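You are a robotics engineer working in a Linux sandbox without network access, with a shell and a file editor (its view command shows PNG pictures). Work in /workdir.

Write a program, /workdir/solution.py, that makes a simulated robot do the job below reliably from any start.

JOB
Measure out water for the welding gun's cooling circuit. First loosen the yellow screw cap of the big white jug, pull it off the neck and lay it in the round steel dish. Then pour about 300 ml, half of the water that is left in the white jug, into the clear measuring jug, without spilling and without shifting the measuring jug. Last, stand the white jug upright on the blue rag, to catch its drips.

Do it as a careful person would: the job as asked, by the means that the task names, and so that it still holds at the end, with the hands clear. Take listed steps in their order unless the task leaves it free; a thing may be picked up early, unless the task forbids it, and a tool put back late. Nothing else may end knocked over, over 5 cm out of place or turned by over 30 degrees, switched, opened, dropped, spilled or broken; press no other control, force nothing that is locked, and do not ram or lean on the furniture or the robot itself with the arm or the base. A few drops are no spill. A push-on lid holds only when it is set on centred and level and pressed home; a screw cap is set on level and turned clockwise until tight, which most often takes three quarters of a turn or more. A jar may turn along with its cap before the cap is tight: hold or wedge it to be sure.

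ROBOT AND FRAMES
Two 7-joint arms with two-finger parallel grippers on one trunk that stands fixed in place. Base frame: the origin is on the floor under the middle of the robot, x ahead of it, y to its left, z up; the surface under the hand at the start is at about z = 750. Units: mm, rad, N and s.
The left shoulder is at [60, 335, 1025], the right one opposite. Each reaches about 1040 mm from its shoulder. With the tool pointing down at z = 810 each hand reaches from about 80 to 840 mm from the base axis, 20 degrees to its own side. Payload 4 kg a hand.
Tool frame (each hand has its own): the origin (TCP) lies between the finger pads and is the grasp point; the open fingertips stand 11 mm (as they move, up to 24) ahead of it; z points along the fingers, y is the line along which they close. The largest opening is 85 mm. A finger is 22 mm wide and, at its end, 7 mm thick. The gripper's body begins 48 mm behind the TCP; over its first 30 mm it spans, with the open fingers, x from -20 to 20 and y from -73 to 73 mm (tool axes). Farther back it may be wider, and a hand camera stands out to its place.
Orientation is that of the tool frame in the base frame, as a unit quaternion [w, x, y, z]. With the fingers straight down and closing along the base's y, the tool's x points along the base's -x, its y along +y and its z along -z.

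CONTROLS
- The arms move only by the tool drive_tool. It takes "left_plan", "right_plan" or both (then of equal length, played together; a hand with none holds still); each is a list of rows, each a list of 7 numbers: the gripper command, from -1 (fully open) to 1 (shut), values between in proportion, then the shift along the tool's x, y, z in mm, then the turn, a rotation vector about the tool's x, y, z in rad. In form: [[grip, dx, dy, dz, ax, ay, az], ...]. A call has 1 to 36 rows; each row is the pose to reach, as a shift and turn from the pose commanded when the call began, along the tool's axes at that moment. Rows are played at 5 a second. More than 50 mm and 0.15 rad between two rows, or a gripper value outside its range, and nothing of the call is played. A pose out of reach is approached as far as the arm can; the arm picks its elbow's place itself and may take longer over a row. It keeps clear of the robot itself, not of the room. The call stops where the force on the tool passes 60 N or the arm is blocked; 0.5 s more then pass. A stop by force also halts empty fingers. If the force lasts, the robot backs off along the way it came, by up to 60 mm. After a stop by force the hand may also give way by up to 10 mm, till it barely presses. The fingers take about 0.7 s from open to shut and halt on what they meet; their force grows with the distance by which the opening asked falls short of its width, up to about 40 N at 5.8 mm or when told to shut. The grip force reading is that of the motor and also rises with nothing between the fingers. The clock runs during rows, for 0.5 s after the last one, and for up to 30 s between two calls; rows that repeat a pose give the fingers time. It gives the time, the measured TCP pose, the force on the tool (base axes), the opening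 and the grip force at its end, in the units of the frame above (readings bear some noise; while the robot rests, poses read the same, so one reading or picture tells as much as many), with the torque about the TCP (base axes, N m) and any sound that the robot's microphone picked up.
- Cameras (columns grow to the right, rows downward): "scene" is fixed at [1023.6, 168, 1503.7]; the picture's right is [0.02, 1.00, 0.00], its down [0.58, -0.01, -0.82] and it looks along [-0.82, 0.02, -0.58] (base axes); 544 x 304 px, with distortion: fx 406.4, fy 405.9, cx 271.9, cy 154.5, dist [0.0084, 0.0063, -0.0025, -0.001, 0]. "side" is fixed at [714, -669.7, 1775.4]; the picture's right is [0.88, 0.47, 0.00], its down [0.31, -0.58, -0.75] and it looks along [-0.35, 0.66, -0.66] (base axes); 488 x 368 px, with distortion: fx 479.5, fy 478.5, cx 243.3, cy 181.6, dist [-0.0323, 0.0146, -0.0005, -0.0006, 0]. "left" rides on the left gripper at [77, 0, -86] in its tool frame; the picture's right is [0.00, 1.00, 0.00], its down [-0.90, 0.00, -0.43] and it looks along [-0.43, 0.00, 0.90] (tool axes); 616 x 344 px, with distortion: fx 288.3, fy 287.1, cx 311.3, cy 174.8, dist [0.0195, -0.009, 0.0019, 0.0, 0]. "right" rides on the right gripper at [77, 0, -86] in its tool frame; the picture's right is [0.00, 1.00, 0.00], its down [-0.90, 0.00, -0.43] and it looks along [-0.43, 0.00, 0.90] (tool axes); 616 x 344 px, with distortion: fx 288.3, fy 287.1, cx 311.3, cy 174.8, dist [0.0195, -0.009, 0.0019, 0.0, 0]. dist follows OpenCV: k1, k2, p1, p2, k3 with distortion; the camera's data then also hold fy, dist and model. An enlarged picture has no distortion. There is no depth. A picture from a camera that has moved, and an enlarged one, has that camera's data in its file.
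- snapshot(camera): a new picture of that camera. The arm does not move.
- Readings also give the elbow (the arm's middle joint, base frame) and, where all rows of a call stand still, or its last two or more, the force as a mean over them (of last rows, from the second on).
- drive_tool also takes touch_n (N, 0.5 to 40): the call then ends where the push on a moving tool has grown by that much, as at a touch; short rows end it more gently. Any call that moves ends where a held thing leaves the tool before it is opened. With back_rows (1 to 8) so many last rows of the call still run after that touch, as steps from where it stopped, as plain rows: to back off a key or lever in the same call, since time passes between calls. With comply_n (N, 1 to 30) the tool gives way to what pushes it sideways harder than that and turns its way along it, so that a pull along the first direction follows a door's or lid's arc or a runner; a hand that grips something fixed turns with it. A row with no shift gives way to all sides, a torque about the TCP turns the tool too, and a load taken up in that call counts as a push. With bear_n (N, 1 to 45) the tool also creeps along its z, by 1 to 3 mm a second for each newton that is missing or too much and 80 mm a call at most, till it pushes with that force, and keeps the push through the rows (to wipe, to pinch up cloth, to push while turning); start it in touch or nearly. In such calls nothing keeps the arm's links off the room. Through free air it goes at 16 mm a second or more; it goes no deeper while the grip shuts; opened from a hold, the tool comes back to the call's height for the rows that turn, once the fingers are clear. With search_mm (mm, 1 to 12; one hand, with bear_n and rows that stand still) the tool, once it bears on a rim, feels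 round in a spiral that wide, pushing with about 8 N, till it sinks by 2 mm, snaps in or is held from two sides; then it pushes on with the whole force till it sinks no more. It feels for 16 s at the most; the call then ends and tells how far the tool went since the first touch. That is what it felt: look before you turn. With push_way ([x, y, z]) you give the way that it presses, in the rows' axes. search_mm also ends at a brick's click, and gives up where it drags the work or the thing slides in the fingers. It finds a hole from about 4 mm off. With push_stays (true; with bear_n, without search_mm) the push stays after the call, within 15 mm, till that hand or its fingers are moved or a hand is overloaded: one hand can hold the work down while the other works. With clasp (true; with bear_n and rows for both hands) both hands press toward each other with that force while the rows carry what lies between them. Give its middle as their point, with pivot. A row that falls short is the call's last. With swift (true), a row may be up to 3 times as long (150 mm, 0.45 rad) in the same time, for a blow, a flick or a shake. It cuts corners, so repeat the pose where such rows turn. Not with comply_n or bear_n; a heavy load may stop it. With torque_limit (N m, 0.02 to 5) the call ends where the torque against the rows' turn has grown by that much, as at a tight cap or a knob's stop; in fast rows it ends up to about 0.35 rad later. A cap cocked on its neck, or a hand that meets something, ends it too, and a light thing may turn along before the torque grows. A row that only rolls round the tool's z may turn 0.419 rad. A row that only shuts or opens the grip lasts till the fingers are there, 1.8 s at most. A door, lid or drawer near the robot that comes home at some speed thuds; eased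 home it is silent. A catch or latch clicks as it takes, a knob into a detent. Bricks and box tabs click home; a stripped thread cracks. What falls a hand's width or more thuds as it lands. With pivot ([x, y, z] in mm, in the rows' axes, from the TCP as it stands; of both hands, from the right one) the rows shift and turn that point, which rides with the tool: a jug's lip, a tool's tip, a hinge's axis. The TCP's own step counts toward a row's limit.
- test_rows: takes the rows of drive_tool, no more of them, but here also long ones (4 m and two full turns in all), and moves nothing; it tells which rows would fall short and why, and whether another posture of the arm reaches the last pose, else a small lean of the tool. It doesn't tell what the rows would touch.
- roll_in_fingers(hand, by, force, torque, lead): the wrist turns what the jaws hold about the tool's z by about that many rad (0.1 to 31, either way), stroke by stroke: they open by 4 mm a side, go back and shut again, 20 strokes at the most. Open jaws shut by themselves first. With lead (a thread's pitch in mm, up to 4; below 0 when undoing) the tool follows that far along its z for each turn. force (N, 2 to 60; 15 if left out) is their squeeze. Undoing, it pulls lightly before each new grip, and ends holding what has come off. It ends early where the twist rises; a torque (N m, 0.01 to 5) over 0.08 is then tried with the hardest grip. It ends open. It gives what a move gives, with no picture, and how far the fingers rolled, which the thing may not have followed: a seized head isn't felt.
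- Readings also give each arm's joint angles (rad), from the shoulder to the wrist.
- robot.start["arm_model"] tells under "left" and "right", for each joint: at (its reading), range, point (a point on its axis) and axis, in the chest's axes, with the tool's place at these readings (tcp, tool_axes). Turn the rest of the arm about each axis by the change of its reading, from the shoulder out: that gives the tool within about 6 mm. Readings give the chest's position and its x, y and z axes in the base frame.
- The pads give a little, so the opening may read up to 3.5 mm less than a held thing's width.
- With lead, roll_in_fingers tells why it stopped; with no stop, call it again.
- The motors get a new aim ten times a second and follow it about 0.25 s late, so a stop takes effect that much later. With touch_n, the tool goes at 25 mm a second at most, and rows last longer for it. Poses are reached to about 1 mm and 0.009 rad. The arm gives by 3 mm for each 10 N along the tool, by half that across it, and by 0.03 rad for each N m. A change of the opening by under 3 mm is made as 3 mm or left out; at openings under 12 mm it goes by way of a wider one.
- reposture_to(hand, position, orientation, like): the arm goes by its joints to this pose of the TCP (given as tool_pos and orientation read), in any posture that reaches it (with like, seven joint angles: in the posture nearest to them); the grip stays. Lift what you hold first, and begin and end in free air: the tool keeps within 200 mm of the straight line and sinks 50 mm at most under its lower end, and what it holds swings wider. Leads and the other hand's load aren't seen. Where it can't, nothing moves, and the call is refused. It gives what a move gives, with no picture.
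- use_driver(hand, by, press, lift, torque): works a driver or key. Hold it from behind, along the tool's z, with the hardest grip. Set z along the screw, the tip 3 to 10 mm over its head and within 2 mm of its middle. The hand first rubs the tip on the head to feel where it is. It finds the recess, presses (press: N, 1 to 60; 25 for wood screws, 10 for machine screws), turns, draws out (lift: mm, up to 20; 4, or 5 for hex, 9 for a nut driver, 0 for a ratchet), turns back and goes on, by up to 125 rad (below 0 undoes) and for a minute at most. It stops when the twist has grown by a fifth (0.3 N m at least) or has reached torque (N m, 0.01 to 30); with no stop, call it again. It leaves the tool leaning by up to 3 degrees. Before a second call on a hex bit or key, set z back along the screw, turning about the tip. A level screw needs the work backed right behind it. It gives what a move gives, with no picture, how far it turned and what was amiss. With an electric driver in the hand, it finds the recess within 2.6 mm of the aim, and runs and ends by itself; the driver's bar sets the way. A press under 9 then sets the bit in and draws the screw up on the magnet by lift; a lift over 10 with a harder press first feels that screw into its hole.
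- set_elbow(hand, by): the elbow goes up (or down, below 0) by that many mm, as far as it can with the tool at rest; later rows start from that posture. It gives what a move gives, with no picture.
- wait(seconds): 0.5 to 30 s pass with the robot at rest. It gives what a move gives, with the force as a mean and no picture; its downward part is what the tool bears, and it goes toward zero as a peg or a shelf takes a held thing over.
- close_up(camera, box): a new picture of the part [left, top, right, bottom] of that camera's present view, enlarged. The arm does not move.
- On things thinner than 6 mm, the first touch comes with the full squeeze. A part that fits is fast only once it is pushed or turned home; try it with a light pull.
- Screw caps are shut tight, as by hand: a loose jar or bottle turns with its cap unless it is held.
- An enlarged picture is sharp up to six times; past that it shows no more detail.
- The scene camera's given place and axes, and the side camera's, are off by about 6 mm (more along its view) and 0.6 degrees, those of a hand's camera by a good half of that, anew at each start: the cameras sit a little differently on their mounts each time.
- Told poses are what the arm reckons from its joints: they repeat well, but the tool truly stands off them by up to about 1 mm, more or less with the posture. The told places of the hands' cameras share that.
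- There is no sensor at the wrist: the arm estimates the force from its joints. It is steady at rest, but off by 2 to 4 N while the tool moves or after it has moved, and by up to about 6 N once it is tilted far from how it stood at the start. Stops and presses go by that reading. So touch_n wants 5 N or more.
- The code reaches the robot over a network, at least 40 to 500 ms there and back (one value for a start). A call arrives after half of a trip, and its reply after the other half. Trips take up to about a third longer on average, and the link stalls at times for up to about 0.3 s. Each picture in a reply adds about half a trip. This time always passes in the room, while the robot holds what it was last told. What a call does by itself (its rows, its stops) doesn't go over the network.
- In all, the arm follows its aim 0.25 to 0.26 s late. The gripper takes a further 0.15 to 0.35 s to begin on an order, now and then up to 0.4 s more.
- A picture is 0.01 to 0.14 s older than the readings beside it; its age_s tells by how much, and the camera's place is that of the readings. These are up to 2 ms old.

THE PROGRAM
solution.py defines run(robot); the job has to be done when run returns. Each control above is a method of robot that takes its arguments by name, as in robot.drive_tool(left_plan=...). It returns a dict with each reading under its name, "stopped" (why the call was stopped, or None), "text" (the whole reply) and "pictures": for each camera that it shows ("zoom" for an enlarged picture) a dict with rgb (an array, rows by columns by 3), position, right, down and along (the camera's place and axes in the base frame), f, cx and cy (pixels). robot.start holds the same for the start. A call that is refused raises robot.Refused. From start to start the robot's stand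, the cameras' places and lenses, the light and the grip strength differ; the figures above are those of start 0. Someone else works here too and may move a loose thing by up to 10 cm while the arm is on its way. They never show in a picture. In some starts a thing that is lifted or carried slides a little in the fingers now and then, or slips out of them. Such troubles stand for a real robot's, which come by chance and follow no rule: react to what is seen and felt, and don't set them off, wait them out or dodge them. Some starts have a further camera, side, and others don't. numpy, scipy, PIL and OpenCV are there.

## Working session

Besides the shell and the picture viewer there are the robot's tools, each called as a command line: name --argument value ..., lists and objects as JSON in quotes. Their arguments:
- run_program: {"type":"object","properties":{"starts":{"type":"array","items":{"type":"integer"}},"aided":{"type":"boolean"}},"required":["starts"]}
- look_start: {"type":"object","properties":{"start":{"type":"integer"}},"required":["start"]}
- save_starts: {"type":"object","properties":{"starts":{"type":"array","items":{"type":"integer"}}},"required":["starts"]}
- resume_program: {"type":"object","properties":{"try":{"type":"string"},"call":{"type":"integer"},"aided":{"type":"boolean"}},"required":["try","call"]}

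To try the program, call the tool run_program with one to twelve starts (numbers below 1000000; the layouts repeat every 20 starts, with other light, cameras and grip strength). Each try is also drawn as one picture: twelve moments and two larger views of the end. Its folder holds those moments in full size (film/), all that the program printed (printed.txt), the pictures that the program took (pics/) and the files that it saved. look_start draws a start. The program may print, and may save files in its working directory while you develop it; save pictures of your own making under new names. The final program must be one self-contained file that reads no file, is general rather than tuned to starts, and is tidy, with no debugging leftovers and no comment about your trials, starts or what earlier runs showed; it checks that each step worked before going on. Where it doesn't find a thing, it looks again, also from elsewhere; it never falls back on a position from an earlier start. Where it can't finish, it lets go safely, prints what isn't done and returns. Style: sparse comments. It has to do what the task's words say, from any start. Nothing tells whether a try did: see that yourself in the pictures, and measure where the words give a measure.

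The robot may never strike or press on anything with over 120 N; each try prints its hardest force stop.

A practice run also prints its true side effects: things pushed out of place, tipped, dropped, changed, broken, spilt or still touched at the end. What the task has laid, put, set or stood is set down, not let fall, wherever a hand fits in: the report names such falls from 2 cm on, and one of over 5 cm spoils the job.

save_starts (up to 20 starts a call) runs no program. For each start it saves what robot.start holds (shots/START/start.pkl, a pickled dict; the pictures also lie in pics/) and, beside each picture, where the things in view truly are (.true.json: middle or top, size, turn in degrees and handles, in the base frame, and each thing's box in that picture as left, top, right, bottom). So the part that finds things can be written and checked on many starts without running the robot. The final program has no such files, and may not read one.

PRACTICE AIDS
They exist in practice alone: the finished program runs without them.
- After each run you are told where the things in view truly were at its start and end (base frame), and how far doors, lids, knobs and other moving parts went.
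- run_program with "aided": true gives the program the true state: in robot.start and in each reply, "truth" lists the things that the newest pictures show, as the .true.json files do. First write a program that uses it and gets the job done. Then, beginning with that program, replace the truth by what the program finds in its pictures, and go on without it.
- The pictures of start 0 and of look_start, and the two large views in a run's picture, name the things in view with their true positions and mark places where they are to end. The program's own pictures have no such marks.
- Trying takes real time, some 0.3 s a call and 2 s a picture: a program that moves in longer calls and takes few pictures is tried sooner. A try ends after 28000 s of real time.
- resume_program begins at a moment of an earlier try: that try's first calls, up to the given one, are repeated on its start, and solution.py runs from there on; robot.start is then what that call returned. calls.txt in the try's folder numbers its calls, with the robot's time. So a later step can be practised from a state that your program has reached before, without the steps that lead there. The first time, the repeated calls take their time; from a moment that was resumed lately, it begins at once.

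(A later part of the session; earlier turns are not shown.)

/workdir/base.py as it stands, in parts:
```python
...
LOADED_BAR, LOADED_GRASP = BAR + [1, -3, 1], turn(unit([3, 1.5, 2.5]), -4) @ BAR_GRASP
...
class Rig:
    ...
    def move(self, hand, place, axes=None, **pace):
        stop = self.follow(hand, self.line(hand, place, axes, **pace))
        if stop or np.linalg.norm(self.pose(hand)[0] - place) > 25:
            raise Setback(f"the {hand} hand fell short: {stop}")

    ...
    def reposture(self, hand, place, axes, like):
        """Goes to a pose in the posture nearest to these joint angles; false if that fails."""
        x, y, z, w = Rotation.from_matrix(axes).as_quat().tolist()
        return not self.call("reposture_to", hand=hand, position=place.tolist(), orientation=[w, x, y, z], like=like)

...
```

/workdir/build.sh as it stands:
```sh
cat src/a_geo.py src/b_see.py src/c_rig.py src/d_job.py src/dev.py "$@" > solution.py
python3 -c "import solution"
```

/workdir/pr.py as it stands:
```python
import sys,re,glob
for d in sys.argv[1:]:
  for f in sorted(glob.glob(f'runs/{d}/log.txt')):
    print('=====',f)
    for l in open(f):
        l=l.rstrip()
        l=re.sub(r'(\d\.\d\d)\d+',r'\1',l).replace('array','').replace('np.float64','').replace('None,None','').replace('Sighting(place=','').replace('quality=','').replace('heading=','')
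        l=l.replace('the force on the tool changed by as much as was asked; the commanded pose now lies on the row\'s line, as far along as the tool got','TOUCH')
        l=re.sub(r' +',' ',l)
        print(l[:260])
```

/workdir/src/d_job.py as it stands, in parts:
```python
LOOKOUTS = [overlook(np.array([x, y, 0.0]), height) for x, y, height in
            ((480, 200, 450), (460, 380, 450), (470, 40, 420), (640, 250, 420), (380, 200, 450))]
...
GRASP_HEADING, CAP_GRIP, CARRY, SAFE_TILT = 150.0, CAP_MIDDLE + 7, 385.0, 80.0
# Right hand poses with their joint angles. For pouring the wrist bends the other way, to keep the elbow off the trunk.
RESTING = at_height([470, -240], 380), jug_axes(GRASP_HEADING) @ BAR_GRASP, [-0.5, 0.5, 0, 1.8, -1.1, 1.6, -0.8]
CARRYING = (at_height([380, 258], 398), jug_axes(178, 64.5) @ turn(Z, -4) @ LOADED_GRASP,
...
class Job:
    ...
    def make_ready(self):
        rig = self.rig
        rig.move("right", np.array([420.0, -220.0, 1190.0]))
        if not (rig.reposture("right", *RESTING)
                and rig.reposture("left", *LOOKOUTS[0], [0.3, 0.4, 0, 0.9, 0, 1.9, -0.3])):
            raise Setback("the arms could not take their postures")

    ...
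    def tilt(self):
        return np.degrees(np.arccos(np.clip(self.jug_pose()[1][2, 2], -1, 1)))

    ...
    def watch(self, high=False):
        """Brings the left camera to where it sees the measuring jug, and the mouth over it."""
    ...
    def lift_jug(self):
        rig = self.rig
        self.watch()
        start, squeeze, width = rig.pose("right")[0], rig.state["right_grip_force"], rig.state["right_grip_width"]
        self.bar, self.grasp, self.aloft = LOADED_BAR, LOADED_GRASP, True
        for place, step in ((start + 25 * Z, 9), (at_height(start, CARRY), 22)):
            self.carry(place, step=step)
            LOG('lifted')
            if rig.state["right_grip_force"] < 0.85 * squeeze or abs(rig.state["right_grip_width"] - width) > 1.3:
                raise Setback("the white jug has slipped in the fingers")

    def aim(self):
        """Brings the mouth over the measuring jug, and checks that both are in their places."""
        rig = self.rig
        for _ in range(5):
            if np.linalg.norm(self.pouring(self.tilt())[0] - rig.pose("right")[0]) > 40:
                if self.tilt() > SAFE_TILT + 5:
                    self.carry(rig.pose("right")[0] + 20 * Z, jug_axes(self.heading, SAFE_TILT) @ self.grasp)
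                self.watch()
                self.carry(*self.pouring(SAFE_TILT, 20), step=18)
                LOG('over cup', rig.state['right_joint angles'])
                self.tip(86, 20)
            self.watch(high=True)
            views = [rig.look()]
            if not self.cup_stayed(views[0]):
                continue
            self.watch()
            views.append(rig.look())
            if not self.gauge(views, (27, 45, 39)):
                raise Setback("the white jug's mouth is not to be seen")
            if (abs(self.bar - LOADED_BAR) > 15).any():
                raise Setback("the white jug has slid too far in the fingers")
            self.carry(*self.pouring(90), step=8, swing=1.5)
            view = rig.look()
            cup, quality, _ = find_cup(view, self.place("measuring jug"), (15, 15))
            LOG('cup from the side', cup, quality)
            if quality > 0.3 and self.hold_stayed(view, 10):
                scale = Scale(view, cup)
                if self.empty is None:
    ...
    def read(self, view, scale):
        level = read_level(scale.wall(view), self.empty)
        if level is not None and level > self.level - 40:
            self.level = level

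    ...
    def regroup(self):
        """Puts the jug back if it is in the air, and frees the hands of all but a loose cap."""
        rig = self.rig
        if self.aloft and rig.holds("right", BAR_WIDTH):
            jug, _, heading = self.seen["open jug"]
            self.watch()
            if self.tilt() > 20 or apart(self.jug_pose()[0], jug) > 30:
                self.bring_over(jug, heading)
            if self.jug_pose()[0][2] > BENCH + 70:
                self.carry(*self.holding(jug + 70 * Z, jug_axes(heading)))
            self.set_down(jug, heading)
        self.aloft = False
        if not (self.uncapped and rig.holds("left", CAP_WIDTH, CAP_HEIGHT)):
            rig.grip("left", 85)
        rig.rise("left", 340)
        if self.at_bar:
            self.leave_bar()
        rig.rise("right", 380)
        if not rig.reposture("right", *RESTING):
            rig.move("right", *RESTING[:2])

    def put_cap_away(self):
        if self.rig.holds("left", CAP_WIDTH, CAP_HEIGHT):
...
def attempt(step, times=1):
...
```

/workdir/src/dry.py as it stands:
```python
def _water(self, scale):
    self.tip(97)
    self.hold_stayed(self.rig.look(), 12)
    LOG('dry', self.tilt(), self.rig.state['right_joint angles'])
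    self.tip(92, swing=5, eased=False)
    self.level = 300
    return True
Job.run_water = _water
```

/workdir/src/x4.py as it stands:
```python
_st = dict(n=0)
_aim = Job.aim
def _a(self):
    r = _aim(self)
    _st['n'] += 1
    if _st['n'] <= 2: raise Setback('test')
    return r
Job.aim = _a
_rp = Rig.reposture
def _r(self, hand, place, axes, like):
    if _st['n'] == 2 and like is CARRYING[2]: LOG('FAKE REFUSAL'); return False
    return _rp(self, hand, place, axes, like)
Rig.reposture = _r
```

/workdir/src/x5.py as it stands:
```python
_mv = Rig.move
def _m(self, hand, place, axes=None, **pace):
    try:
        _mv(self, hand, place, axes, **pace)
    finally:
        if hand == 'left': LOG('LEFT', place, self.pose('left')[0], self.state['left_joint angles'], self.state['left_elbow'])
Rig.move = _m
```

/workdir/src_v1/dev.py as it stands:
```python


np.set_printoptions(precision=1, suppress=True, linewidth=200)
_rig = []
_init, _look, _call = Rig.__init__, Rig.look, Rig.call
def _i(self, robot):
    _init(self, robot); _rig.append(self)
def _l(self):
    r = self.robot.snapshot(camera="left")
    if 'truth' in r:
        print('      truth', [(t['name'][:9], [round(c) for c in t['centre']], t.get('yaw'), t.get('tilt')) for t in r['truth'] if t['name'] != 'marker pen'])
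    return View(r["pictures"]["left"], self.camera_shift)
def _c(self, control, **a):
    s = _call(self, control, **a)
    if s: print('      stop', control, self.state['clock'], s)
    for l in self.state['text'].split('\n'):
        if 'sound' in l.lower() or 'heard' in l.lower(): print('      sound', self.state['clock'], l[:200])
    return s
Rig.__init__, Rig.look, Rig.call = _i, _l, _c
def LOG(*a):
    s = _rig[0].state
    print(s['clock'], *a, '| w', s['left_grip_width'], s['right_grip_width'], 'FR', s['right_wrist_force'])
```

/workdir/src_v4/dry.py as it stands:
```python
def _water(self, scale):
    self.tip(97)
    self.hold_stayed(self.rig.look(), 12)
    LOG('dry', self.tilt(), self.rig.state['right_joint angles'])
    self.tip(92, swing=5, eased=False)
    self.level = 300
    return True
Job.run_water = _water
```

```bash
cd /workdir && python3 - <<'E'
p='src/d_job.py'; s=open(p).read()
s=s.replace('''# Right hand poses with their joint angles. For pouring the wrist bends the other way, to keep the elbow off the trunk.
''','''# Hand poses with their joint angles. For pouring the right wrist bends the other way, to keep the elbow off the trunk.
LOOKING = *LOOKOUTS[0], [0.3, 0.4, 0, 0.9, 0, 1.9, -0.3]
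''')
s=s.replace('''        if not (rig.reposture("right", *RESTING)
                and rig.reposture("left", *LOOKOUTS[0], [0.3, 0.4, 0, 0.9, 0, 1.9, -0.3])):''','''        if not (rig.reposture("right", *RESTING) and rig.reposture("left", *LOOKING)):''')
s=s.replace('''            rig.move("right", *RESTING[:2])
''','''            rig.move("right", *RESTING[:2])
        rig.reposture("left", *LOOKING)
''')
s=s.replace('''            self.watch()
            if self.tilt() > 20''','''            attempt(self.watch)
            if self.tilt() > 20''')
s=s.replace("if (abs(self.bar - LOADED_BAR) > 15).any():","if (abs(self.bar - LOADED_BAR) > [15, 15, 32]).any():")
s=s.replace("    for _ in range(5):\n        if attempt(step):","    for _ in range(6):\n        if attempt(step):")
open(p,'w').write(s)
E
sh build.sh src/dry.py src/x4.py src/x5.py
```

```text
(no output)
```

run_program --starts '[2028,20,21]' --aided true

```text
start 2028: the program ran to its end; ended at 378 s after 162 calls; force stops 0; side effects: none; picture: runs/040_start2028/film.png
truly, at the start (base frame, mm): deionised water jug middle [400.0, 100.0, 884.0], turned -90.0 degrees; measuring jug middle [395.0, 380.0, 822.0], turned 0.0 degrees; shop rag middle [363.0, -142.0, 753.0], its own corners [[266.0, -48.0, 753.0], [267.0, -233.0, 753.0], [453.0, -233.0, 755.0], [453.0, -48.0, 753.0]], 100% lying open; lid middle [400.0, 100.0, 1010.0], turned -90.0 degrees; marker pen middle [518.0, -140.0, 759.0], turned -95.0 degrees; worn electrode cap middle [580.0, -35.0, 761.0], turned -90.0 degrees; worn electrode cap middle [580.0, -125.0, 761.0], turned -90.0 degrees; reinforcing bracket middle [560.0, 42.0, 775.0], turned -83.0 degrees; worn electrode cap middle [600.0,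 -80.0, 761.0], turned -90.0 degrees; reinforcing bracket middle [556.0, 114.0, 775.0], turned -88.0 degrees; blue bracket tray middle [560.0, 150.0, 759.0], turned -90.0 degrees; yellow toggle lever middle [876.0, 16.0, 993.0], turned to -0.1 degrees (shut 0.0, open 60.0)
truly, at the end (base frame, mm): deionised water jug middle [369.0, -152.0, 888.0], turned 4.0 degrees; measuring jug middle [395.0, 380.0, 822.0], turned 0.0 degrees; shop rag middle [359.0, -142.0, 753.0], its own corners [[265.0, -45.0, 753.0], [262.0, -231.0, 753.0], [448.0, -234.0, 755.0], [451.0, -49.0, 753.0]], 100% lying open; marker pen middle [518.0, -140.0, 759.0], turned -95.0 degrees; worn electrode cap middle [580.0, -125.0, 761.0], turned -90.0 degrees; worn electrode cap middle [600.0, -80.0, 761.0], turned -90.0 degrees; clamp switch middle [391.0, -530.0, 839.0], turned to 0.0 degrees (shut 0.0, open 60.0); worn electrode cap middle [580.0, -35.0, 761.0], turned -90.0 degrees; blue reset button middle [305.0, -530.0, 834.0], slid to -0.0 (shut 0.0, open 4.0); reinforcing bracket middle [560.0, 42.0, 775.0], turned -83.0 degrees; weld switch middle [391.0, -605.0, 839.0], turned to 0.0 degrees (shut 0.0, open 60.0); zero count button middle [305.0, -605.0, 834.0], slid to -0.0 (shut 0.0, open 4.0); reinforcing bracket middle [556.0, 114.0, 775.0], turned -88.0 degrees; program dial middle [391.0, -680.0, 839.0], turned to 0.0 degrees (shut 0.0, open 90.0)
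truly, parts that move: yellow toggle lever turns from 0 (shut) to 60 (open) degrees: -0.1 at the start, -0.1 to -0.1 on the way, -0.1 at the end; clamp switch turns from 0 (shut) to 60 (open) degrees: 0 at the start, 0 to 0 on the way, 0 at the end; blue reset button slides from 0 (shut) to 4 (open) mm: -0 at the start, -0 to -0 on the way, -0 at the end; blue air valve turns from 0 (shut) to 90 (open) degrees: 0 at the start, 0 to 0 on the way, 0 at the end; weld switch turns from 0 (shut) to 60 (open) degrees: 0 at the start, 0 to 0 on the way, 0 at the end; zero count button slides from 0 (shut) to 4 (open) mm: -0 at the start, -0 to -0 on the way, -0 at the end; program dial turns from 0 (shut) to 90 (open) degrees: 0 at the start, 0 to 0 on the way, 0 at the end
Setback: test
Setback: test
Done, with about 300 ml in the measuring jug.

start 20: the program ran to its end; ended at 393 s after 163 calls; force stops 0; side effects: none; picture: runs/040_start20/film.png
truly, at the start (base frame, mm): deionised water jug middle [450.0, 150.0, 884.0], turned -90.0 degrees; measuring jug middle [445.0, 430.0, 822.0], turned 0.0 degrees; shop rag middle [413.0, -92.0, 753.0], its own corners [[316.0, 2.0, 753.0], [317.0, -183.0, 753.0], [503.0, -183.0, 755.0], [503.0, 2.0, 753.0]], 100% lying open; lid middle [450.0, 150.0, 1010.0], turned -90.0 degrees
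truly, at the end (base frame, mm): deionised water jug middle [409.0, -96.0, 888.0], turned 6.0 degrees; measuring jug middle [445.0, 430.0, 822.0], turned 0.0 degrees; shop rag middle [410.0, -93.0, 753.0], its own corners [[316.0, 4.0, 753.0], [312.0, -181.0, 753.0], [498.0, -187.0, 755.0], [502.0, -1.0, 753.0]], 100% lying open; marker pen middle [568.0, -90.0, 759.0], turned -95.0 degrees; worn electrode cap middle [630.0, -75.0, 761.0], turned -90.0 degrees; worn electrode cap middle [650.0, -30.0, 761.0], turned -90.0 degrees; worn electrode cap middle [630.0, 15.0, 761.0], turned -90.0 degrees; clamp switch middle [441.0, -480.0, 839.0], turned to 0.0 degrees (shut 0.0, open 60.0); blue reset button middle [355.0, -480.0, 834.0], slid to -0.0 (shut 0.0, open 4.0); reinforcing bracket middle [610.0, 92.0, 775.0], turned -83.0 degrees; weld switch middle [441.0, -555.0, 839.0], turned to 0.0 degrees (shut 0.0, open 60.0); zero count button middle [355.0, -555.0, 834.0], slid to -0.0 (shut 0.0, open 4.0); reinforcing bracket middle [606.0, 164.0, 775.0], turned -88.0 degrees; program dial middle [441.0, -630.0, 839.0], turned to 0.0 degrees (shut 0.0, open 90.0)
truly, parts that move: clamp switch turns from 0 (shut) to 60 (open) degrees: 0 at the start, 0 to 0 on the way, 0 at the end; blue reset button slides from 0 (shut) to 4 (open) mm: -0 at the start, -0 to -0 on the way, -0 at the end; weld switch turns from 0 (shut) to 60 (open) degrees: 0 at the start, 0 to 0 on the way, 0 at the end; zero count button slides from 0 (shut) to 4 (open) mm: -0 at the start, -0 to -0 on the way, -0 at the end; yellow toggle lever turns from 0 (shut) to 60 (open) degrees: -0.1 at the start, -0.1 to -0.1 on the way, -0.1 at the end; blue air valve turns from 0 (shut) to 90 (open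) degrees: 0 at the start, 0 to 0 on the way, 0 at the end; program dial turns from 0 (shut) to 90 (open) degrees: 0 at the start, 0 to 0 on the way, 0 at the end
Setback: test
Setback: test
Done, with about 300 ml in the measuring jug.

start 21: the program ran to its end; ended at 437 s after 169 calls; force stops 0; side effects: none; picture: runs/040_start21/film.png
truly, at the start (base frame, mm): deionised water jug middle [450.0, 100.0, 884.0], turned -90.0 degrees; measuring jug middle [445.0, 380.0, 822.0], turned 0.0 degrees; shop rag middle [413.0, -142.0, 753.0], its own corners [[316.0, -48.0, 753.0], [317.0, -233.0, 753.0], [503.0, -233.0, 755.0], [503.0, -48.0, 753.0]], 100% lying open; lid middle [450.0, 100.0, 1010.0], turned -90.0 degrees; marker pen middle [568.0, -140.0, 759.0], turned -95.0 degrees
truly, at the end (base frame, mm): deionised water jug middle [410.0, -128.0, 888.0], turned 1.0 degrees; measuring jug middle [445.0, 380.0, 822.0], turned 0.0 degrees; shop rag middle [411.0, -144.0, 753.0], its own corners [[316.0, -48.0, 753.0], [314.0, -233.0, 753.0], [500.0, -236.0, 755.0], [502.0, -51.0, 753.0]], 100% lying open; marker pen middle [568.0, -140.0, 759.0], turned -95.0 degrees; worn electrode cap middle [630.0, -125.0, 761.0], turned -90.0 degrees; worn electrode cap middle [650.0, -80.0, 761.0], turned -90.0 degrees; clamp switch middle [441.0, -530.0, 839.0], turned to 0.0 degrees (shut 0.0, open 60.0); worn electrode cap middle [630.0, -35.0, 761.0], turned -90.0 degrees; blue reset button middle [355.0, -530.0, 834.0], slid to -0.0 (shut 0.0, open 4.0); weld switch middle [441.0, -605.0, 839.0], turned to 0.0 degrees (shut 0.0, open 60.0); reinforcing bracket middle [610.0, 42.0, 775.0], turned -83.0 degrees; zero count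 button middle [355.0, -605.0, 834.0], slid to -0.0 (shut 0.0, open 4.0); reinforcing bracket middle [606.0, 114.0, 775.0], turned -88.0 degrees; program dial middle [441.0, -680.0, 839.0], turned to 0.0 degrees (shut 0.0, open 90.0)
truly, parts that move: clamp switch turns from 0 (shut) to 60 (open) degrees: 0 at the start, 0 to 0 on the way, 0 at the end; blue reset button slides from 0 (shut) to 4 (open) mm: -0 at the start, -0 to -0 on the way, -0 at the end; green cooling water valve turns from 0 (shut) to 90 (open) degrees: 0 at the start, 0 to 0 on the way, 0 at the end; blue air valve turns from 0 (shut) to 90 (open) degrees: 0 at the start, 0 to 0 on the way, 0 at the end; weld switch turns from 0 (shut) to 60 (open) degrees: 0 at the start, 0 to 0 on the way, 0 at the end; zero count button slides from 0 (shut) to 4 (open) mm: -0 at the start, -0 to -0 on the way, -0 at the end; program dial turns from 0 (shut) to 90 (open) degrees: 0 at the start, 0 to 0 on the way, 0 at the end
Setback: test
Setback: test
Done, with about 300 ml in the measuring jug.
```

```bash
cd /workdir && python3 pr.py '040_start*' | sed 's/| w.*//' | awk '/=====/{f=0;print} /lifted/{f=1} f' | grep -E "====|LEFT|SETB|refus" | sed 's/LEFT \[[^]]*\]//' | cut -c1-150
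```

```text
===== runs/040_start20/log.txt
143.7  [373.3 631.9 999.1] [-1.40, 0.84, -0.60, 1.19, -0.21, 1.71, -0.95] [105.1, 638.0, 1307.9] 
152.0  [ 365.7 519.6 1116.4] [-1.26, 0.15, -0.57, 1.52, -0.18, 1.51, -1.45] [73.1, 391.8, 1440.9] 
154.7  [370.2 629.3 999.3] [-1.41, 0.83, -0.60, 1.21, -0.22, 1.70, -0.95] [102.2, 636.0, 1311.0] 
158.2 SETBACK pour 
159.4  [369.2 629.5 997.9] [-1.41, 0.83, -0.60, 1.21, -0.21, 1.70, -0.94] [100.8, 637.0, 1309.9] 
181.9  [ 369.3 629.8 1089.8] [-1.38, 0.75, -0.60, 1.03, -0.29, 1.91, -1.04] [105.1, 612.1, 1333.9] 
199.8  [ 448.3 151.2 1169.5] [0.39, 0.28, -0.06, 1.12, 0.02, 1.73, -0.44] [171.0, 290.1, 1429.0] 
212.9  [ 425.3 432.3 1079.5] [-0.13, 0.16, 0.17, 1.57, -0.03, 1.40, 0.30] [127.0, 344.9, 1440.0] 
218.0  [378.4 628. 998.1] [-0.89, 0.77, 0.41, 1.22, -0.70, 1.93, -0.51] [240.9, 565.9, 1322.2] 
235.3  [377. 633.3 998.1] [-0.90, 0.79, 0.41, 1.19, -0.69, 1.95, -0.50] [241.0, 571.0, 1319.0] 
243.8  [ 369.9 519.9 1117.4] [-0.33, 0.12, 0.52, 1.54, -0.32, 1.55, -1.30] [110.9, 354.2, 1442.0] 
246.4  [370.1 629.1 997.7] [-0.89, 0.77, 0.43, 1.23, -0.70, 1.93, -0.48] [238.9, 565.0, 1323.9] 
249.4 SETBACK pour 
250.5  [371.1 628. 998. ] [-0.89, 0.77, 0.44, 1.24, -0.70, 1.93, -0.49] [240.0, 564.2, 1325.1] 
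274.1  [ 370.8 628.3 1090.7] [-1.05, 0.67, 0.13, 1.05, -0.61, 2.05, -0.75] [186.0, 563.0, 1352.0] 
293.9  [ 450.9 145.2 1170.1] [0.40, 0.29, -0.05, 1.10, 0.01, 1.74, -0.45] [176.1, 286.1, 1426.9] 
307.2  [ 426. 432.1 1080.8] [-0.12, 0.16, 0.18, 1.56, -0.03, 1.41, 0.31] [128.1, 344.0, 1440.1] 
312.1  [377.8 627. 997.9] [-0.88, 0.77, 0.44, 1.23, -0.71, 1.93, -0.49] [244.0, 562.1, 1323.0] 
330.3  [374. 632. 997.9] [-0.90, 0.78, 0.41, 1.21, -0.69, 1.93, -0.50] [239.0, 569.1, 1322.1] 
338.8  [ 367.1 520.4 1119. ] [-0.34, 0.12, 0.52, 1.53, -0.33, 1.56, -1.30] [111.2, 355.1, 1442.2] 
341.4  [371.9 631.1 997.5] [-0.90, 0.78, 0.43, 1.22, -0.70, 1.93, -0.49] [240.0, 567.0, 1321.9] 
360.8  [ 372.3 631.2 1049.7] [-0.97, 0.71, 0.28, 1.13, -0.65, 2.00, -0.63] [210.8, 564.1, 1340.9] 
365.0  [ 413.5 154.7 1031.5] [0.03, 0.17, -0.08, 1.82, -0.48, 1.13, -1.47] [131.2, 332.9, 1440.0] 
370.4  [ 413.5 154.8 1049.2] [0.03, 0.15, -0.08, 1.78, -0.47, 1.19, -1.50] [124.0, 332.9, 1441.2] 
371.3  [ 409.4 155.8 1029.5] [0.03, 0.16, -0.08, 1.84, -0.48, 1.12, -1.47] [127.3, 333.0, 1440.0] 
374.3  [ 410. 155.6 1210.7] [0.05, 0.09, -0.06, 1.32, -0.44, 1.64, -1.73] [101.1, 333.0, 1443.9] 
378.2  [ 371.1 -65.5 1208.7] [0.66, 0.36, -0.42, 0.93, 0.17, 1.66, -1.01] [180.8, 242.9, 1418.2] 
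392.5  [ 407.9 -84. 1170. ] [0.65, 0.43, -0.41, 0.95, 0.19, 1.56, -0.98] [203.0, 227.9, 1407.2] 
===== runs/040_start2028/log.txt
143.6  [271.6 554.2 997.7] [-1.92, 0.59, -0.84, 1.78, -0.27, 1.38, -0.95] [-27.2, 546.9, 1375.1] 
151.6  [ 299.1 442.9 1118.1] [-2.02, -0.32, -0.85, 1.80, -0.49, 1.63, -1.28] [113.9, 202.0, 1421.9] 
154.1  [273.6 554.8 997.3] [-1.92, 0.61, -0.86, 1.77, -0.25, 1.38, -0.97] [-28.9, 550.9, 1371.1] 
157.0 SETBACK pour 
158.0  [273.3 554.7 998.2] [-1.92, 0.60, -0.86, 1.78, -0.25, 1.38, -0.96] [-29.7, 549.0, 1372.2] 
178.2  [ 273.3 554.4 1090.2] [-1.96, 0.48, -0.91, 1.62, -0.34, 1.62, -1.04] [-20.8, 502.1, 1399.9] 
199.3  [ 396.1 101.5 1168.8] [0.51, 0.23, -0.11, 1.20, 0.03, 1.70, -0.62] [146.0, 286.8, 1434.0] 
211.4  [ 381.5 381.7 1079.2] [0.02, 0.03, 0.20, 1.71, -0.00, 1.38, 0.17] [75.1, 335.0, 1445.1] 
216.9  [267. 549. 998.3] [-0.80, 0.51, 0.81, 1.85, -0.69, 1.75, -0.27] [201.0, 487.2, 1389.1] 
233.0  [271.6 550.6 998.9] [-0.80, 0.52, 0.81, 1.83, -0.7, 1.77, -0.28] [203.9, 490.1, 1386.0] 
241.3  [ 300. 439.4 1116.9] [-0.31, -0.21, 0.32, 1.84, -0.19, 1.42, -1.83] [-24.1, 309.1, 1437.0] 
244.0  [271.8 553.8 997.7] [-0.91, 0.49, 0.63, 1.81, -0.66, 1.72, -0.34] [179.0, 496.0, 1392.9] 
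246.2 SETBACK pour 
247.2  [272.3 553.7 997.6] [-0.91, 0.48, 0.63, 1.82, -0.67, 1.70, -0.34] [177.2, 492.1, 1395.1] 
268.1  [ 271.8 553.8 1090.5] [-0.88, 0.35, 0.65, 1.66, -0.64, 1.90, -0.53] [149.8, 451.1, 1418.0] 
285.0  [ 389.9 79.1 1169.6] [0.56, 0.24, -0.11, 1.17, 0.03, 1.71, -0.67] [150.0, 278.9, 1433.2] 
297.4  [ 383.1 380.2 1080.9] [0.04, 0.03, 0.21, 1.70, -0.00, 1.39, 0.16] [78.0, 335.0, 1444.9] 
302.9  [267.4 549.2 997.3] [-0.80, 0.52, 0.82, 1.84, -0.69, 1.76, -0.27] [204.0, 489.0, 1386.9] 
319.1  [272.3 553. 997.8] [-0.80, 0.53, 0.81, 1.83, -0.70, 1.77, -0.26] [206.1, 491.9, 1385.1] 
327.5  [ 300.9 442.7 1118.5] [-0.29, -0.20, 0.35, 1.83, -0.19, 1.43, -1.82] [-21.0, 311.1, 1437.0] 
330.2  [271.1 555.2 997.3] [-0.91, 0.49, 0.64, 1.81, -0.66, 1.72, -0.33] [180.0, 496.0, 1391.9] 
349.6  [ 271.8 555.6 1049.7] [-0.89, 0.42, 0.65, 1.72, -0.64, 1.83, -0.44] [165.9, 471.1, 1406.9] 
353.8  [ 363.8 97.7 1030.3] [0.14, 0.08, -0.17, 1.93, -0.48, 1.02, -1.66] [95.0, 330.1, 1443.9] 
358.9  [ 362.6 96.7 1049.1] [0.14, 0.06, -0.17, 1.88, -0.47, 1.08, -1.69] [87.0, 331.0, 1445.1] 
359.7  [ 365.6 101.4 1029.4] [0.13, 0.09, -0.16, 1.92, -0.48, 1.03, -1.63] [98.1, 329.9, 1444.1] 
362.6  [ 365.1 102.4 1210.5] [0.14, 0.02, -0.15, 1.41, -0.42, 1.56, -1.89] [69.2, 333.8, 1445.3] 
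366.4  [ 324.5 -122.2 1210.9] [0.74, 0.37, -0.51, 0.95, 0.21, 1.58, -1.17] [173.9, 233.0, 1418.0] 
377.8  [ 362.8 -140.9 1170.1] [0.73, 0.44, -0.48, 0.97, 0.24, 1.49, -1.14] [197.0, 214.0, 1405.7] 
===== runs/040_start21/log.txt
157.2  [338. 569.6 997.9] [-1.57, 0.62, -0.60, 1.61, -0.35, 1.45, -0.92] [54.1, 572.0, 1369.0] 
166.1  [ 352.8 457.1 1118.2] [-1.35, -0.02, -0.65, 1.68, -0.28, 1.45, -1.64] [50.1, 316.9, 1445.0] 
170.0  [337.5 566. 997.9] [-1.56, 0.62, -0.59, 1.61, -0.35, 1.46, -0.91] [55.2, 573.0, 1369.0] 
173.1 SETBACK pour 
175.4  [336.1 567.4 997.5] [-1.57, 0.62, -0.59, 1.62, -0.36, 1.46, -0.91] [53.9, 572.1, 1368.9] 
196.6  [ 336.1 567.1 1090.4] [-1.56, 0.50, -0.59, 1.46, -0.42, 1.68, -1.01] [54.0, 530.9, 1393.9] 
217.1  [ 446.8 100.9 1169.6] [0.48, 0.34, -0.08, 1.04, 0.03, 1.75, -0.55] [189.2, 269.0, 1421.1] 
230.7  [ 428.7 383.8 1078.5] [-0.04, 0.14, 0.12, 1.59, -0.02, 1.40, 0.17] [123.2, 338.0, 1441.0] 
236.5  [336.8 562.7 997.7] [-0.78, 0.57, 0.63, 1.67, -0.75, 1.76, -0.42] [221.1, 498.9, 1375.0] 
254.7  [337.3 568.7 997.6] [-0.79, 0.59, 0.62, 1.64, -0.75, 1.78, -0.41] [223.0, 506.1, 1371.0] 
263.3  [ 353.6 455.9 1118.1] [-0.11, -0.06, 0.51, 1.71, -0.23, 1.43, -1.71] [36.9, 334.1, 1445.0] 
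266.6  [335.8 566. 996.5] [-0.84, 0.57, 0.54, 1.66, -0.73, 1.74, -0.44] [209.0, 507.8, 1376.0] 
270.8 SETBACK pour 
272.4  [336.6 566.7 998.3] [-0.83, 0.57, 0.54, 1.65, -0.73, 1.74, -0.45] [209.0, 506.0, 1376.9] 
297.3  [ 336.8 567. 1090.5] [-0.82, 0.46, 0.56, 1.49, -0.72, 1.93, -0.63] [184.1, 475.1, 1399.9] 
317.2  [ 440.6 85.5 1169.5] [0.52, 0.35, -0.07, 1.03, 0.02, 1.76, -0.59] [188.9, 262.0, 1420.1] 
331.4  [ 427.2 383.8 1081.2] [-0.01, 0.14, 0.14, 1.59, -0.01, 1.40, 0.16] [119.8, 336.9, 1441.1] 
337.2  [337.5 562.6 997.9] [-0.78, 0.57, 0.62, 1.66, -0.75, 1.76, -0.43] [219.9, 500.9, 1375.0] 
356.3  [337.3 567.8 997.9] [-0.79, 0.58, 0.61, 1.65, -0.74, 1.77, -0.42] [221.1, 502.9, 1372.9] 
365.0  [ 353. 456.4 1118.4] [-0.13, -0.06, 0.51, 1.71, -0.24, 1.43, -1.70] [37.2, 333.1, 1445.1] 
368.2  [336. 567.6 997.9] [-0.86, 0.56, 0.51, 1.65, -0.71, 1.73, -0.46] [203.9, 506.9, 1377.8] 
374.6  [ 353.3 454.9 1118.3] [-0.25, -0.05, 0.38, 1.71, -0.24, 1.44, -1.70] [39.0, 331.0, 1445.0] 
377.7  [334.7 567.4 998.4] [-0.91, 0.55, 0.44, 1.65, -0.7, 1.71, -0.48] [192.2, 511.1, 1380.9] 
400.6  [ 335.8 567.5 1050.4] [-0.90, 0.48, 0.44, 1.57, -0.69, 1.81, -0.58] [179.1, 490.1, 1395.1] 
404.9  [ 409.4 92.5 1030.3] [0.16, 0.18, -0.13, 1.81, -0.47, 1.05, -1.64] [138.0, 322.1, 1438.1] 
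411.9  [ 410. 91. 1048.8] [0.17, 0.17, -0.13, 1.76, -0.46, 1.10, -1.67] [132.0, 323.1, 1439.0] 
412.9  [ 411.9 105.7 1029.3] [0.14, 0.19, -0.12, 1.80, -0.47, 1.07, -1.61] [140.0, 324.2, 1438.1] 
416.4  [ 411.6 104.8 1210. ] [0.16, 0.12, -0.10, 1.29, -0.42, 1.59, -1.87] [113.9, 326.9, 1442.0] 
420.7  [ 370.8 -117.1 1210. ] [0.71, 0.36, -0.42, 0.97, 0.19, 1.49, -1.07] [174.1, 239.0, 1418.9] 
436.2  [ 410.5 -135.6 1169.5] [0.69, 0.42, -0.40, 1.01, 0.20, 1.37, -1.04] [196.1, 224.0, 1409.1] 
```

```bash
cd /workdir && sh build.sh
```

```text
(no output)
```

run_program --starts '[2028,21,2]' --aided true

```text
start 2028: the program ran to its end; ended at 220 s after 132 calls; force stops 0; side effects: none; picture: runs/041_start2028/film.png
truly, at the start (base frame, mm): deionised water jug middle [400.0, 100.0, 884.0], turned -90.0 degrees; measuring jug middle [395.0, 380.0, 822.0], turned 0.0 degrees; shop rag middle [363.0, -142.0, 753.0], its own corners [[266.0, -48.0, 753.0], [267.0, -233.0, 753.0], [453.0, -233.0, 755.0], [453.0, -48.0, 753.0]], 100% lying open; lid middle [400.0, 100.0, 1010.0], turned -90.0 degrees; marker pen middle [518.0, -140.0, 759.0], turned -95.0 degrees; worn electrode cap middle [580.0, -35.0, 761.0], turned -90.0 degrees; worn electrode cap middle [580.0, -125.0, 761.0], turned -90.0 degrees; reinforcing bracket middle [560.0, 42.0, 775.0], turned -83.0 degrees; worn electrode cap middle [600.0, -80.0, 761.0], turned -90.0 degrees; reinforcing bracket middle [556.0, 114.0, 775.0], turned -88.0 degrees; blue bracket tray middle [560.0, 150.0, 759.0], turned -90.0 degrees; yellow toggle lever middle [876.0, 16.0, 993.0], turned to -0.1 degrees (shut 0.0, open 60.0)
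truly, at the end (base frame, mm): deionised water jug middle [371.0, -158.0, 888.0], turned 4.0 degrees; measuring jug middle [395.0, 380.0, 822.0], turned 0.0 degrees; shop rag middle [359.0, -141.0, 753.0], its own corners [[264.0, -46.0, 753.0], [263.0, -231.0, 753.0], [449.0, -233.0, 755.0], [450.0, -47.0, 753.0]], 100% lying open; marker pen middle [518.0, -140.0, 759.0], turned -95.0 degrees; worn electrode cap middle [580.0, -125.0, 761.0], turned -90.0 degrees; worn electrode cap middle [600.0, -80.0, 761.0], turned -90.0 degrees; worn electrode cap middle [580.0, -35.0, 761.0], turned -90.0 degrees; clamp switch middle [391.0, -530.0, 839.0], turned to 0.0 degrees (shut 0.0, open 60.0); blue reset button middle [305.0, -530.0, 834.0], slid to -0.0 (shut 0.0, open 4.0); reinforcing bracket middle [560.0, 42.0, 775.0], turned -83.0 degrees; weld switch middle [391.0, -605.0, 839.0], turned to 0.0 degrees (shut 0.0, open 60.0); zero count button middle [305.0, -605.0, 834.0], slid to -0.0 (shut 0.0, open 4.0); reinforcing bracket middle [556.0, 114.0, 775.0], turned -88.0 degrees; program dial middle [391.0, -680.0, 839.0], turned to 0.0 degrees (shut 0.0, open 90.0)
truly, parts that move: yellow toggle lever turns from 0 (shut) to 60 (open) degrees: -0.1 at the start, -0.1 to -0.1 on the way, -0.1 at the end; clamp switch turns from 0 (shut) to 60 (open) degrees: 0 at the start, 0 to 0 on the way, 0 at the end; blue reset button slides from 0 (shut) to 4 (open) mm: -0 at the start, -0 to -0 on the way, -0 at the end; blue air valve turns from 0 (shut) to 90 (open) degrees: 0 at the start, 0 to 0 on the way, 0 at the end; weld switch turns from 0 (shut) to 60 (open) degrees: 0 at the start, 0 to 0 on the way, 0 at the end; zero count button slides from 0 (shut)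 to 4 (open) mm: -0 at the start, -0 to -0 on the way, -0 at the end; program dial turns from 0 (shut) to 90 (open) degrees: 0 at the start, 0 to 0 on the way, 0 at the end
Done, with about 273 ml in the measuring jug.

start 21: the program ran to its end; ended at 251 s after 119 calls; force stops 0; side effects: none; picture: runs/041_start21/film.png
truly, at the start (base frame, mm): deionised water jug middle [450.0, 100.0, 884.0], turned -90.0 degrees; measuring jug middle [445.0, 380.0, 822.0], turned 0.0 degrees; shop rag middle [413.0, -142.0, 753.0], its own corners [[316.0, -48.0, 753.0], [317.0, -233.0, 753.0], [503.0, -233.0, 755.0], [503.0, -48.0, 753.0]], 100% lying open; lid middle [450.0, 100.0, 1010.0], turned -90.0 degrees; marker pen middle [568.0, -140.0, 759.0], turned -95.0 degrees
truly, at the end (base frame, mm): deionised water jug middle [410.0, -133.0, 888.0], turned 0.0 degrees; measuring jug middle [445.0, 380.0, 822.0], turned 0.0 degrees; shop rag middle [411.0, -142.0, 753.0], its own corners [[315.0, -47.0, 753.0], [316.0, -233.0, 753.0], [501.0, -233.0, 755.0], [502.0, -48.0, 753.0]], 100% lying open; marker pen middle [568.0, -140.0, 759.0], turned -95.0 degrees; worn electrode cap middle [630.0, -125.0, 761.0], turned -90.0 degrees; worn electrode cap middle [650.0, -80.0, 761.0], turned -90.0 degrees; clamp switch middle [441.0, -530.0, 839.0], turned to 0.0 degrees (shut 0.0, open 60.0); worn electrode cap middle [630.0, -35.0, 761.0], turned -90.0 degrees; blue reset button middle [355.0, -530.0, 834.0], slid to -0.0 (shut 0.0, open 4.0); reinforcing bracket middle [610.0, 42.0, 775.0], turned -83.0 degrees; weld switch middle [441.0, -605.0, 839.0], turned to 0.0 degrees (shut 0.0, open 60.0); zero count button middle [355.0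, -605.0, 834.0], slid to -0.0 (shut 0.0, open 4.0); reinforcing bracket middle [606.0, 114.0, 775.0], turned -88.0 degrees; program dial middle [441.0, -680.0, 839.0], turned to 0.0 degrees (shut 0.0, open 90.0)
truly, parts that move: clamp switch turns from 0 (shut) to 60 (open) degrees: 0 at the start, 0 to 0 on the way, 0 at the end; blue reset button slides from 0 (shut) to 4 (open) mm: -0 at the start, -0 to -0 on the way, -0 at the end; green cooling water valve turns from 0 (shut) to 90 (open) degrees: 0 at the start, 0 to 0 on the way, 0 at the end; blue air valve turns from 0 (shut) to 90 (open) degrees: 0 at the start, 0 to 0 on the way, 0 at the end; weld switch turns from 0 (shut) to 60 (open) degrees: 0 at the start, 0 to 0 on the way, 0 at the end; zero count button slides from 0 (shut) to 4 (open) mm: -0 at the start, -0 to -0 on the way, -0 at the end; program dial turns from 0 (shut) to 90 (open) degrees: 0 at the start, 0 to 0 on the way, 0 at the end
Done, with about 299 ml in the measuring jug.

start 2: the program ran to its end; ended at 249 s after 117 calls; force stops 0; side effects: none; picture: runs/041_start2/film.png
truly, at the start (base frame, mm): deionised water jug middle [400.0, 100.0, 884.0], turned -90.0 degrees; measuring jug middle [395.0, 380.0, 822.0], turned 0.0 degrees; shop rag middle [363.0, -142.0, 753.0], its own corners [[266.0, -48.0, 753.0], [267.0, -233.0, 753.0], [453.0, -233.0, 755.0], [453.0, -48.0, 753.0]], 100% lying open; lid middle [400.0, 100.0, 1010.0], turned -90.0 degrees; marker pen middle [518.0, -140.0, 759.0], turned -95.0 degrees; reinforcing bracket middle [560.0, 42.0, 775.0], turned -83.0 degrees; worn electrode cap middle [580.0, -35.0, 761.0], turned -90.0 degrees; worn electrode cap middle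 [580.0, -125.0, 761.0], turned -90.0 degrees; reinforcing bracket middle [556.0, 114.0, 775.0], turned -88.0 degrees; worn electrode cap middle [600.0, -80.0, 761.0], turned -90.0 degrees
truly, at the end (base frame, mm): deionised water jug middle [361.0, -142.0, 888.0], turned 4.0 degrees; measuring jug middle [395.0, 380.0, 822.0], turned 0.0 degrees; shop rag middle [360.0, -142.0, 753.0], its own corners [[264.0, -47.0, 753.0], [265.0, -233.0, 753.0], [450.0, -233.0, 755.0], [450.0, -48.0, 753.0]], 100% lying open; marker pen middle [518.0, -140.0, 759.0], turned -95.0 degrees; worn electrode cap middle [580.0, -125.0, 761.0], turned -90.0 degrees; worn electrode cap middle [600.0, -80.0, 761.0], turned -90.0 degrees; clamp switch middle [391.0, -530.0, 839.0], turned to 0.0 degrees (shut 0.0, open 60.0); worn electrode cap middle [580.0, -35.0, 761.0], turned -90.0 degrees; blue reset button middle [305.0, -530.0, 834.0], slid to -0.0 (shut 0.0, open 4.0); reinforcing bracket middle [560.0, 42.0, 775.0], turned -83.0 degrees; weld switch middle [391.0, -605.0, 839.0], turned to 0.0 degrees (shut 0.0, open 60.0); zero count button middle [305.0, -605.0, 834.0], slid to -0.0 (shut 0.0, open 4.0); reinforcing bracket middle [556.0, 114.0, 775.0], turned -88.0 degrees; program dial middle [391.0, -680.0, 839.0], turned to 0.0 degrees (shut 0.0, open 90.0)
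truly, parts that move: clamp switch turns from 0 (shut) to 60 (open) degrees: 0 at the start, 0 to 0 on the way, 0 at the end; blue reset button slides from 0 (shut) to 4 (open) mm: -0 at the start, -0 to -0 on the way, -0 at the end; blue air valve turns from 0 (shut) to 90 (open) degrees: 0 at the start, 0 to 0 on the way, 0 at the end; yellow toggle lever turns from 0 (shut) to 60 (open) degrees: -0.1 at the start, -0.1 to -0.1 on the way, -0.1 at the end; weld switch turns from 0 (shut) to 60 (open) degrees: 0 at the start, 0 to 0 on the way, 0 at the end; zero count button slides from 0 (shut) to 4 (open) mm: -0 at the start, -0 to -0 on the way, -0 at the end; program dial turns from 0 (shut) to 90 (open) degrees: 0 at the start, 0 to 0 on the way, 0 at the end
Done, with about 277 ml in the measuring jug.
```

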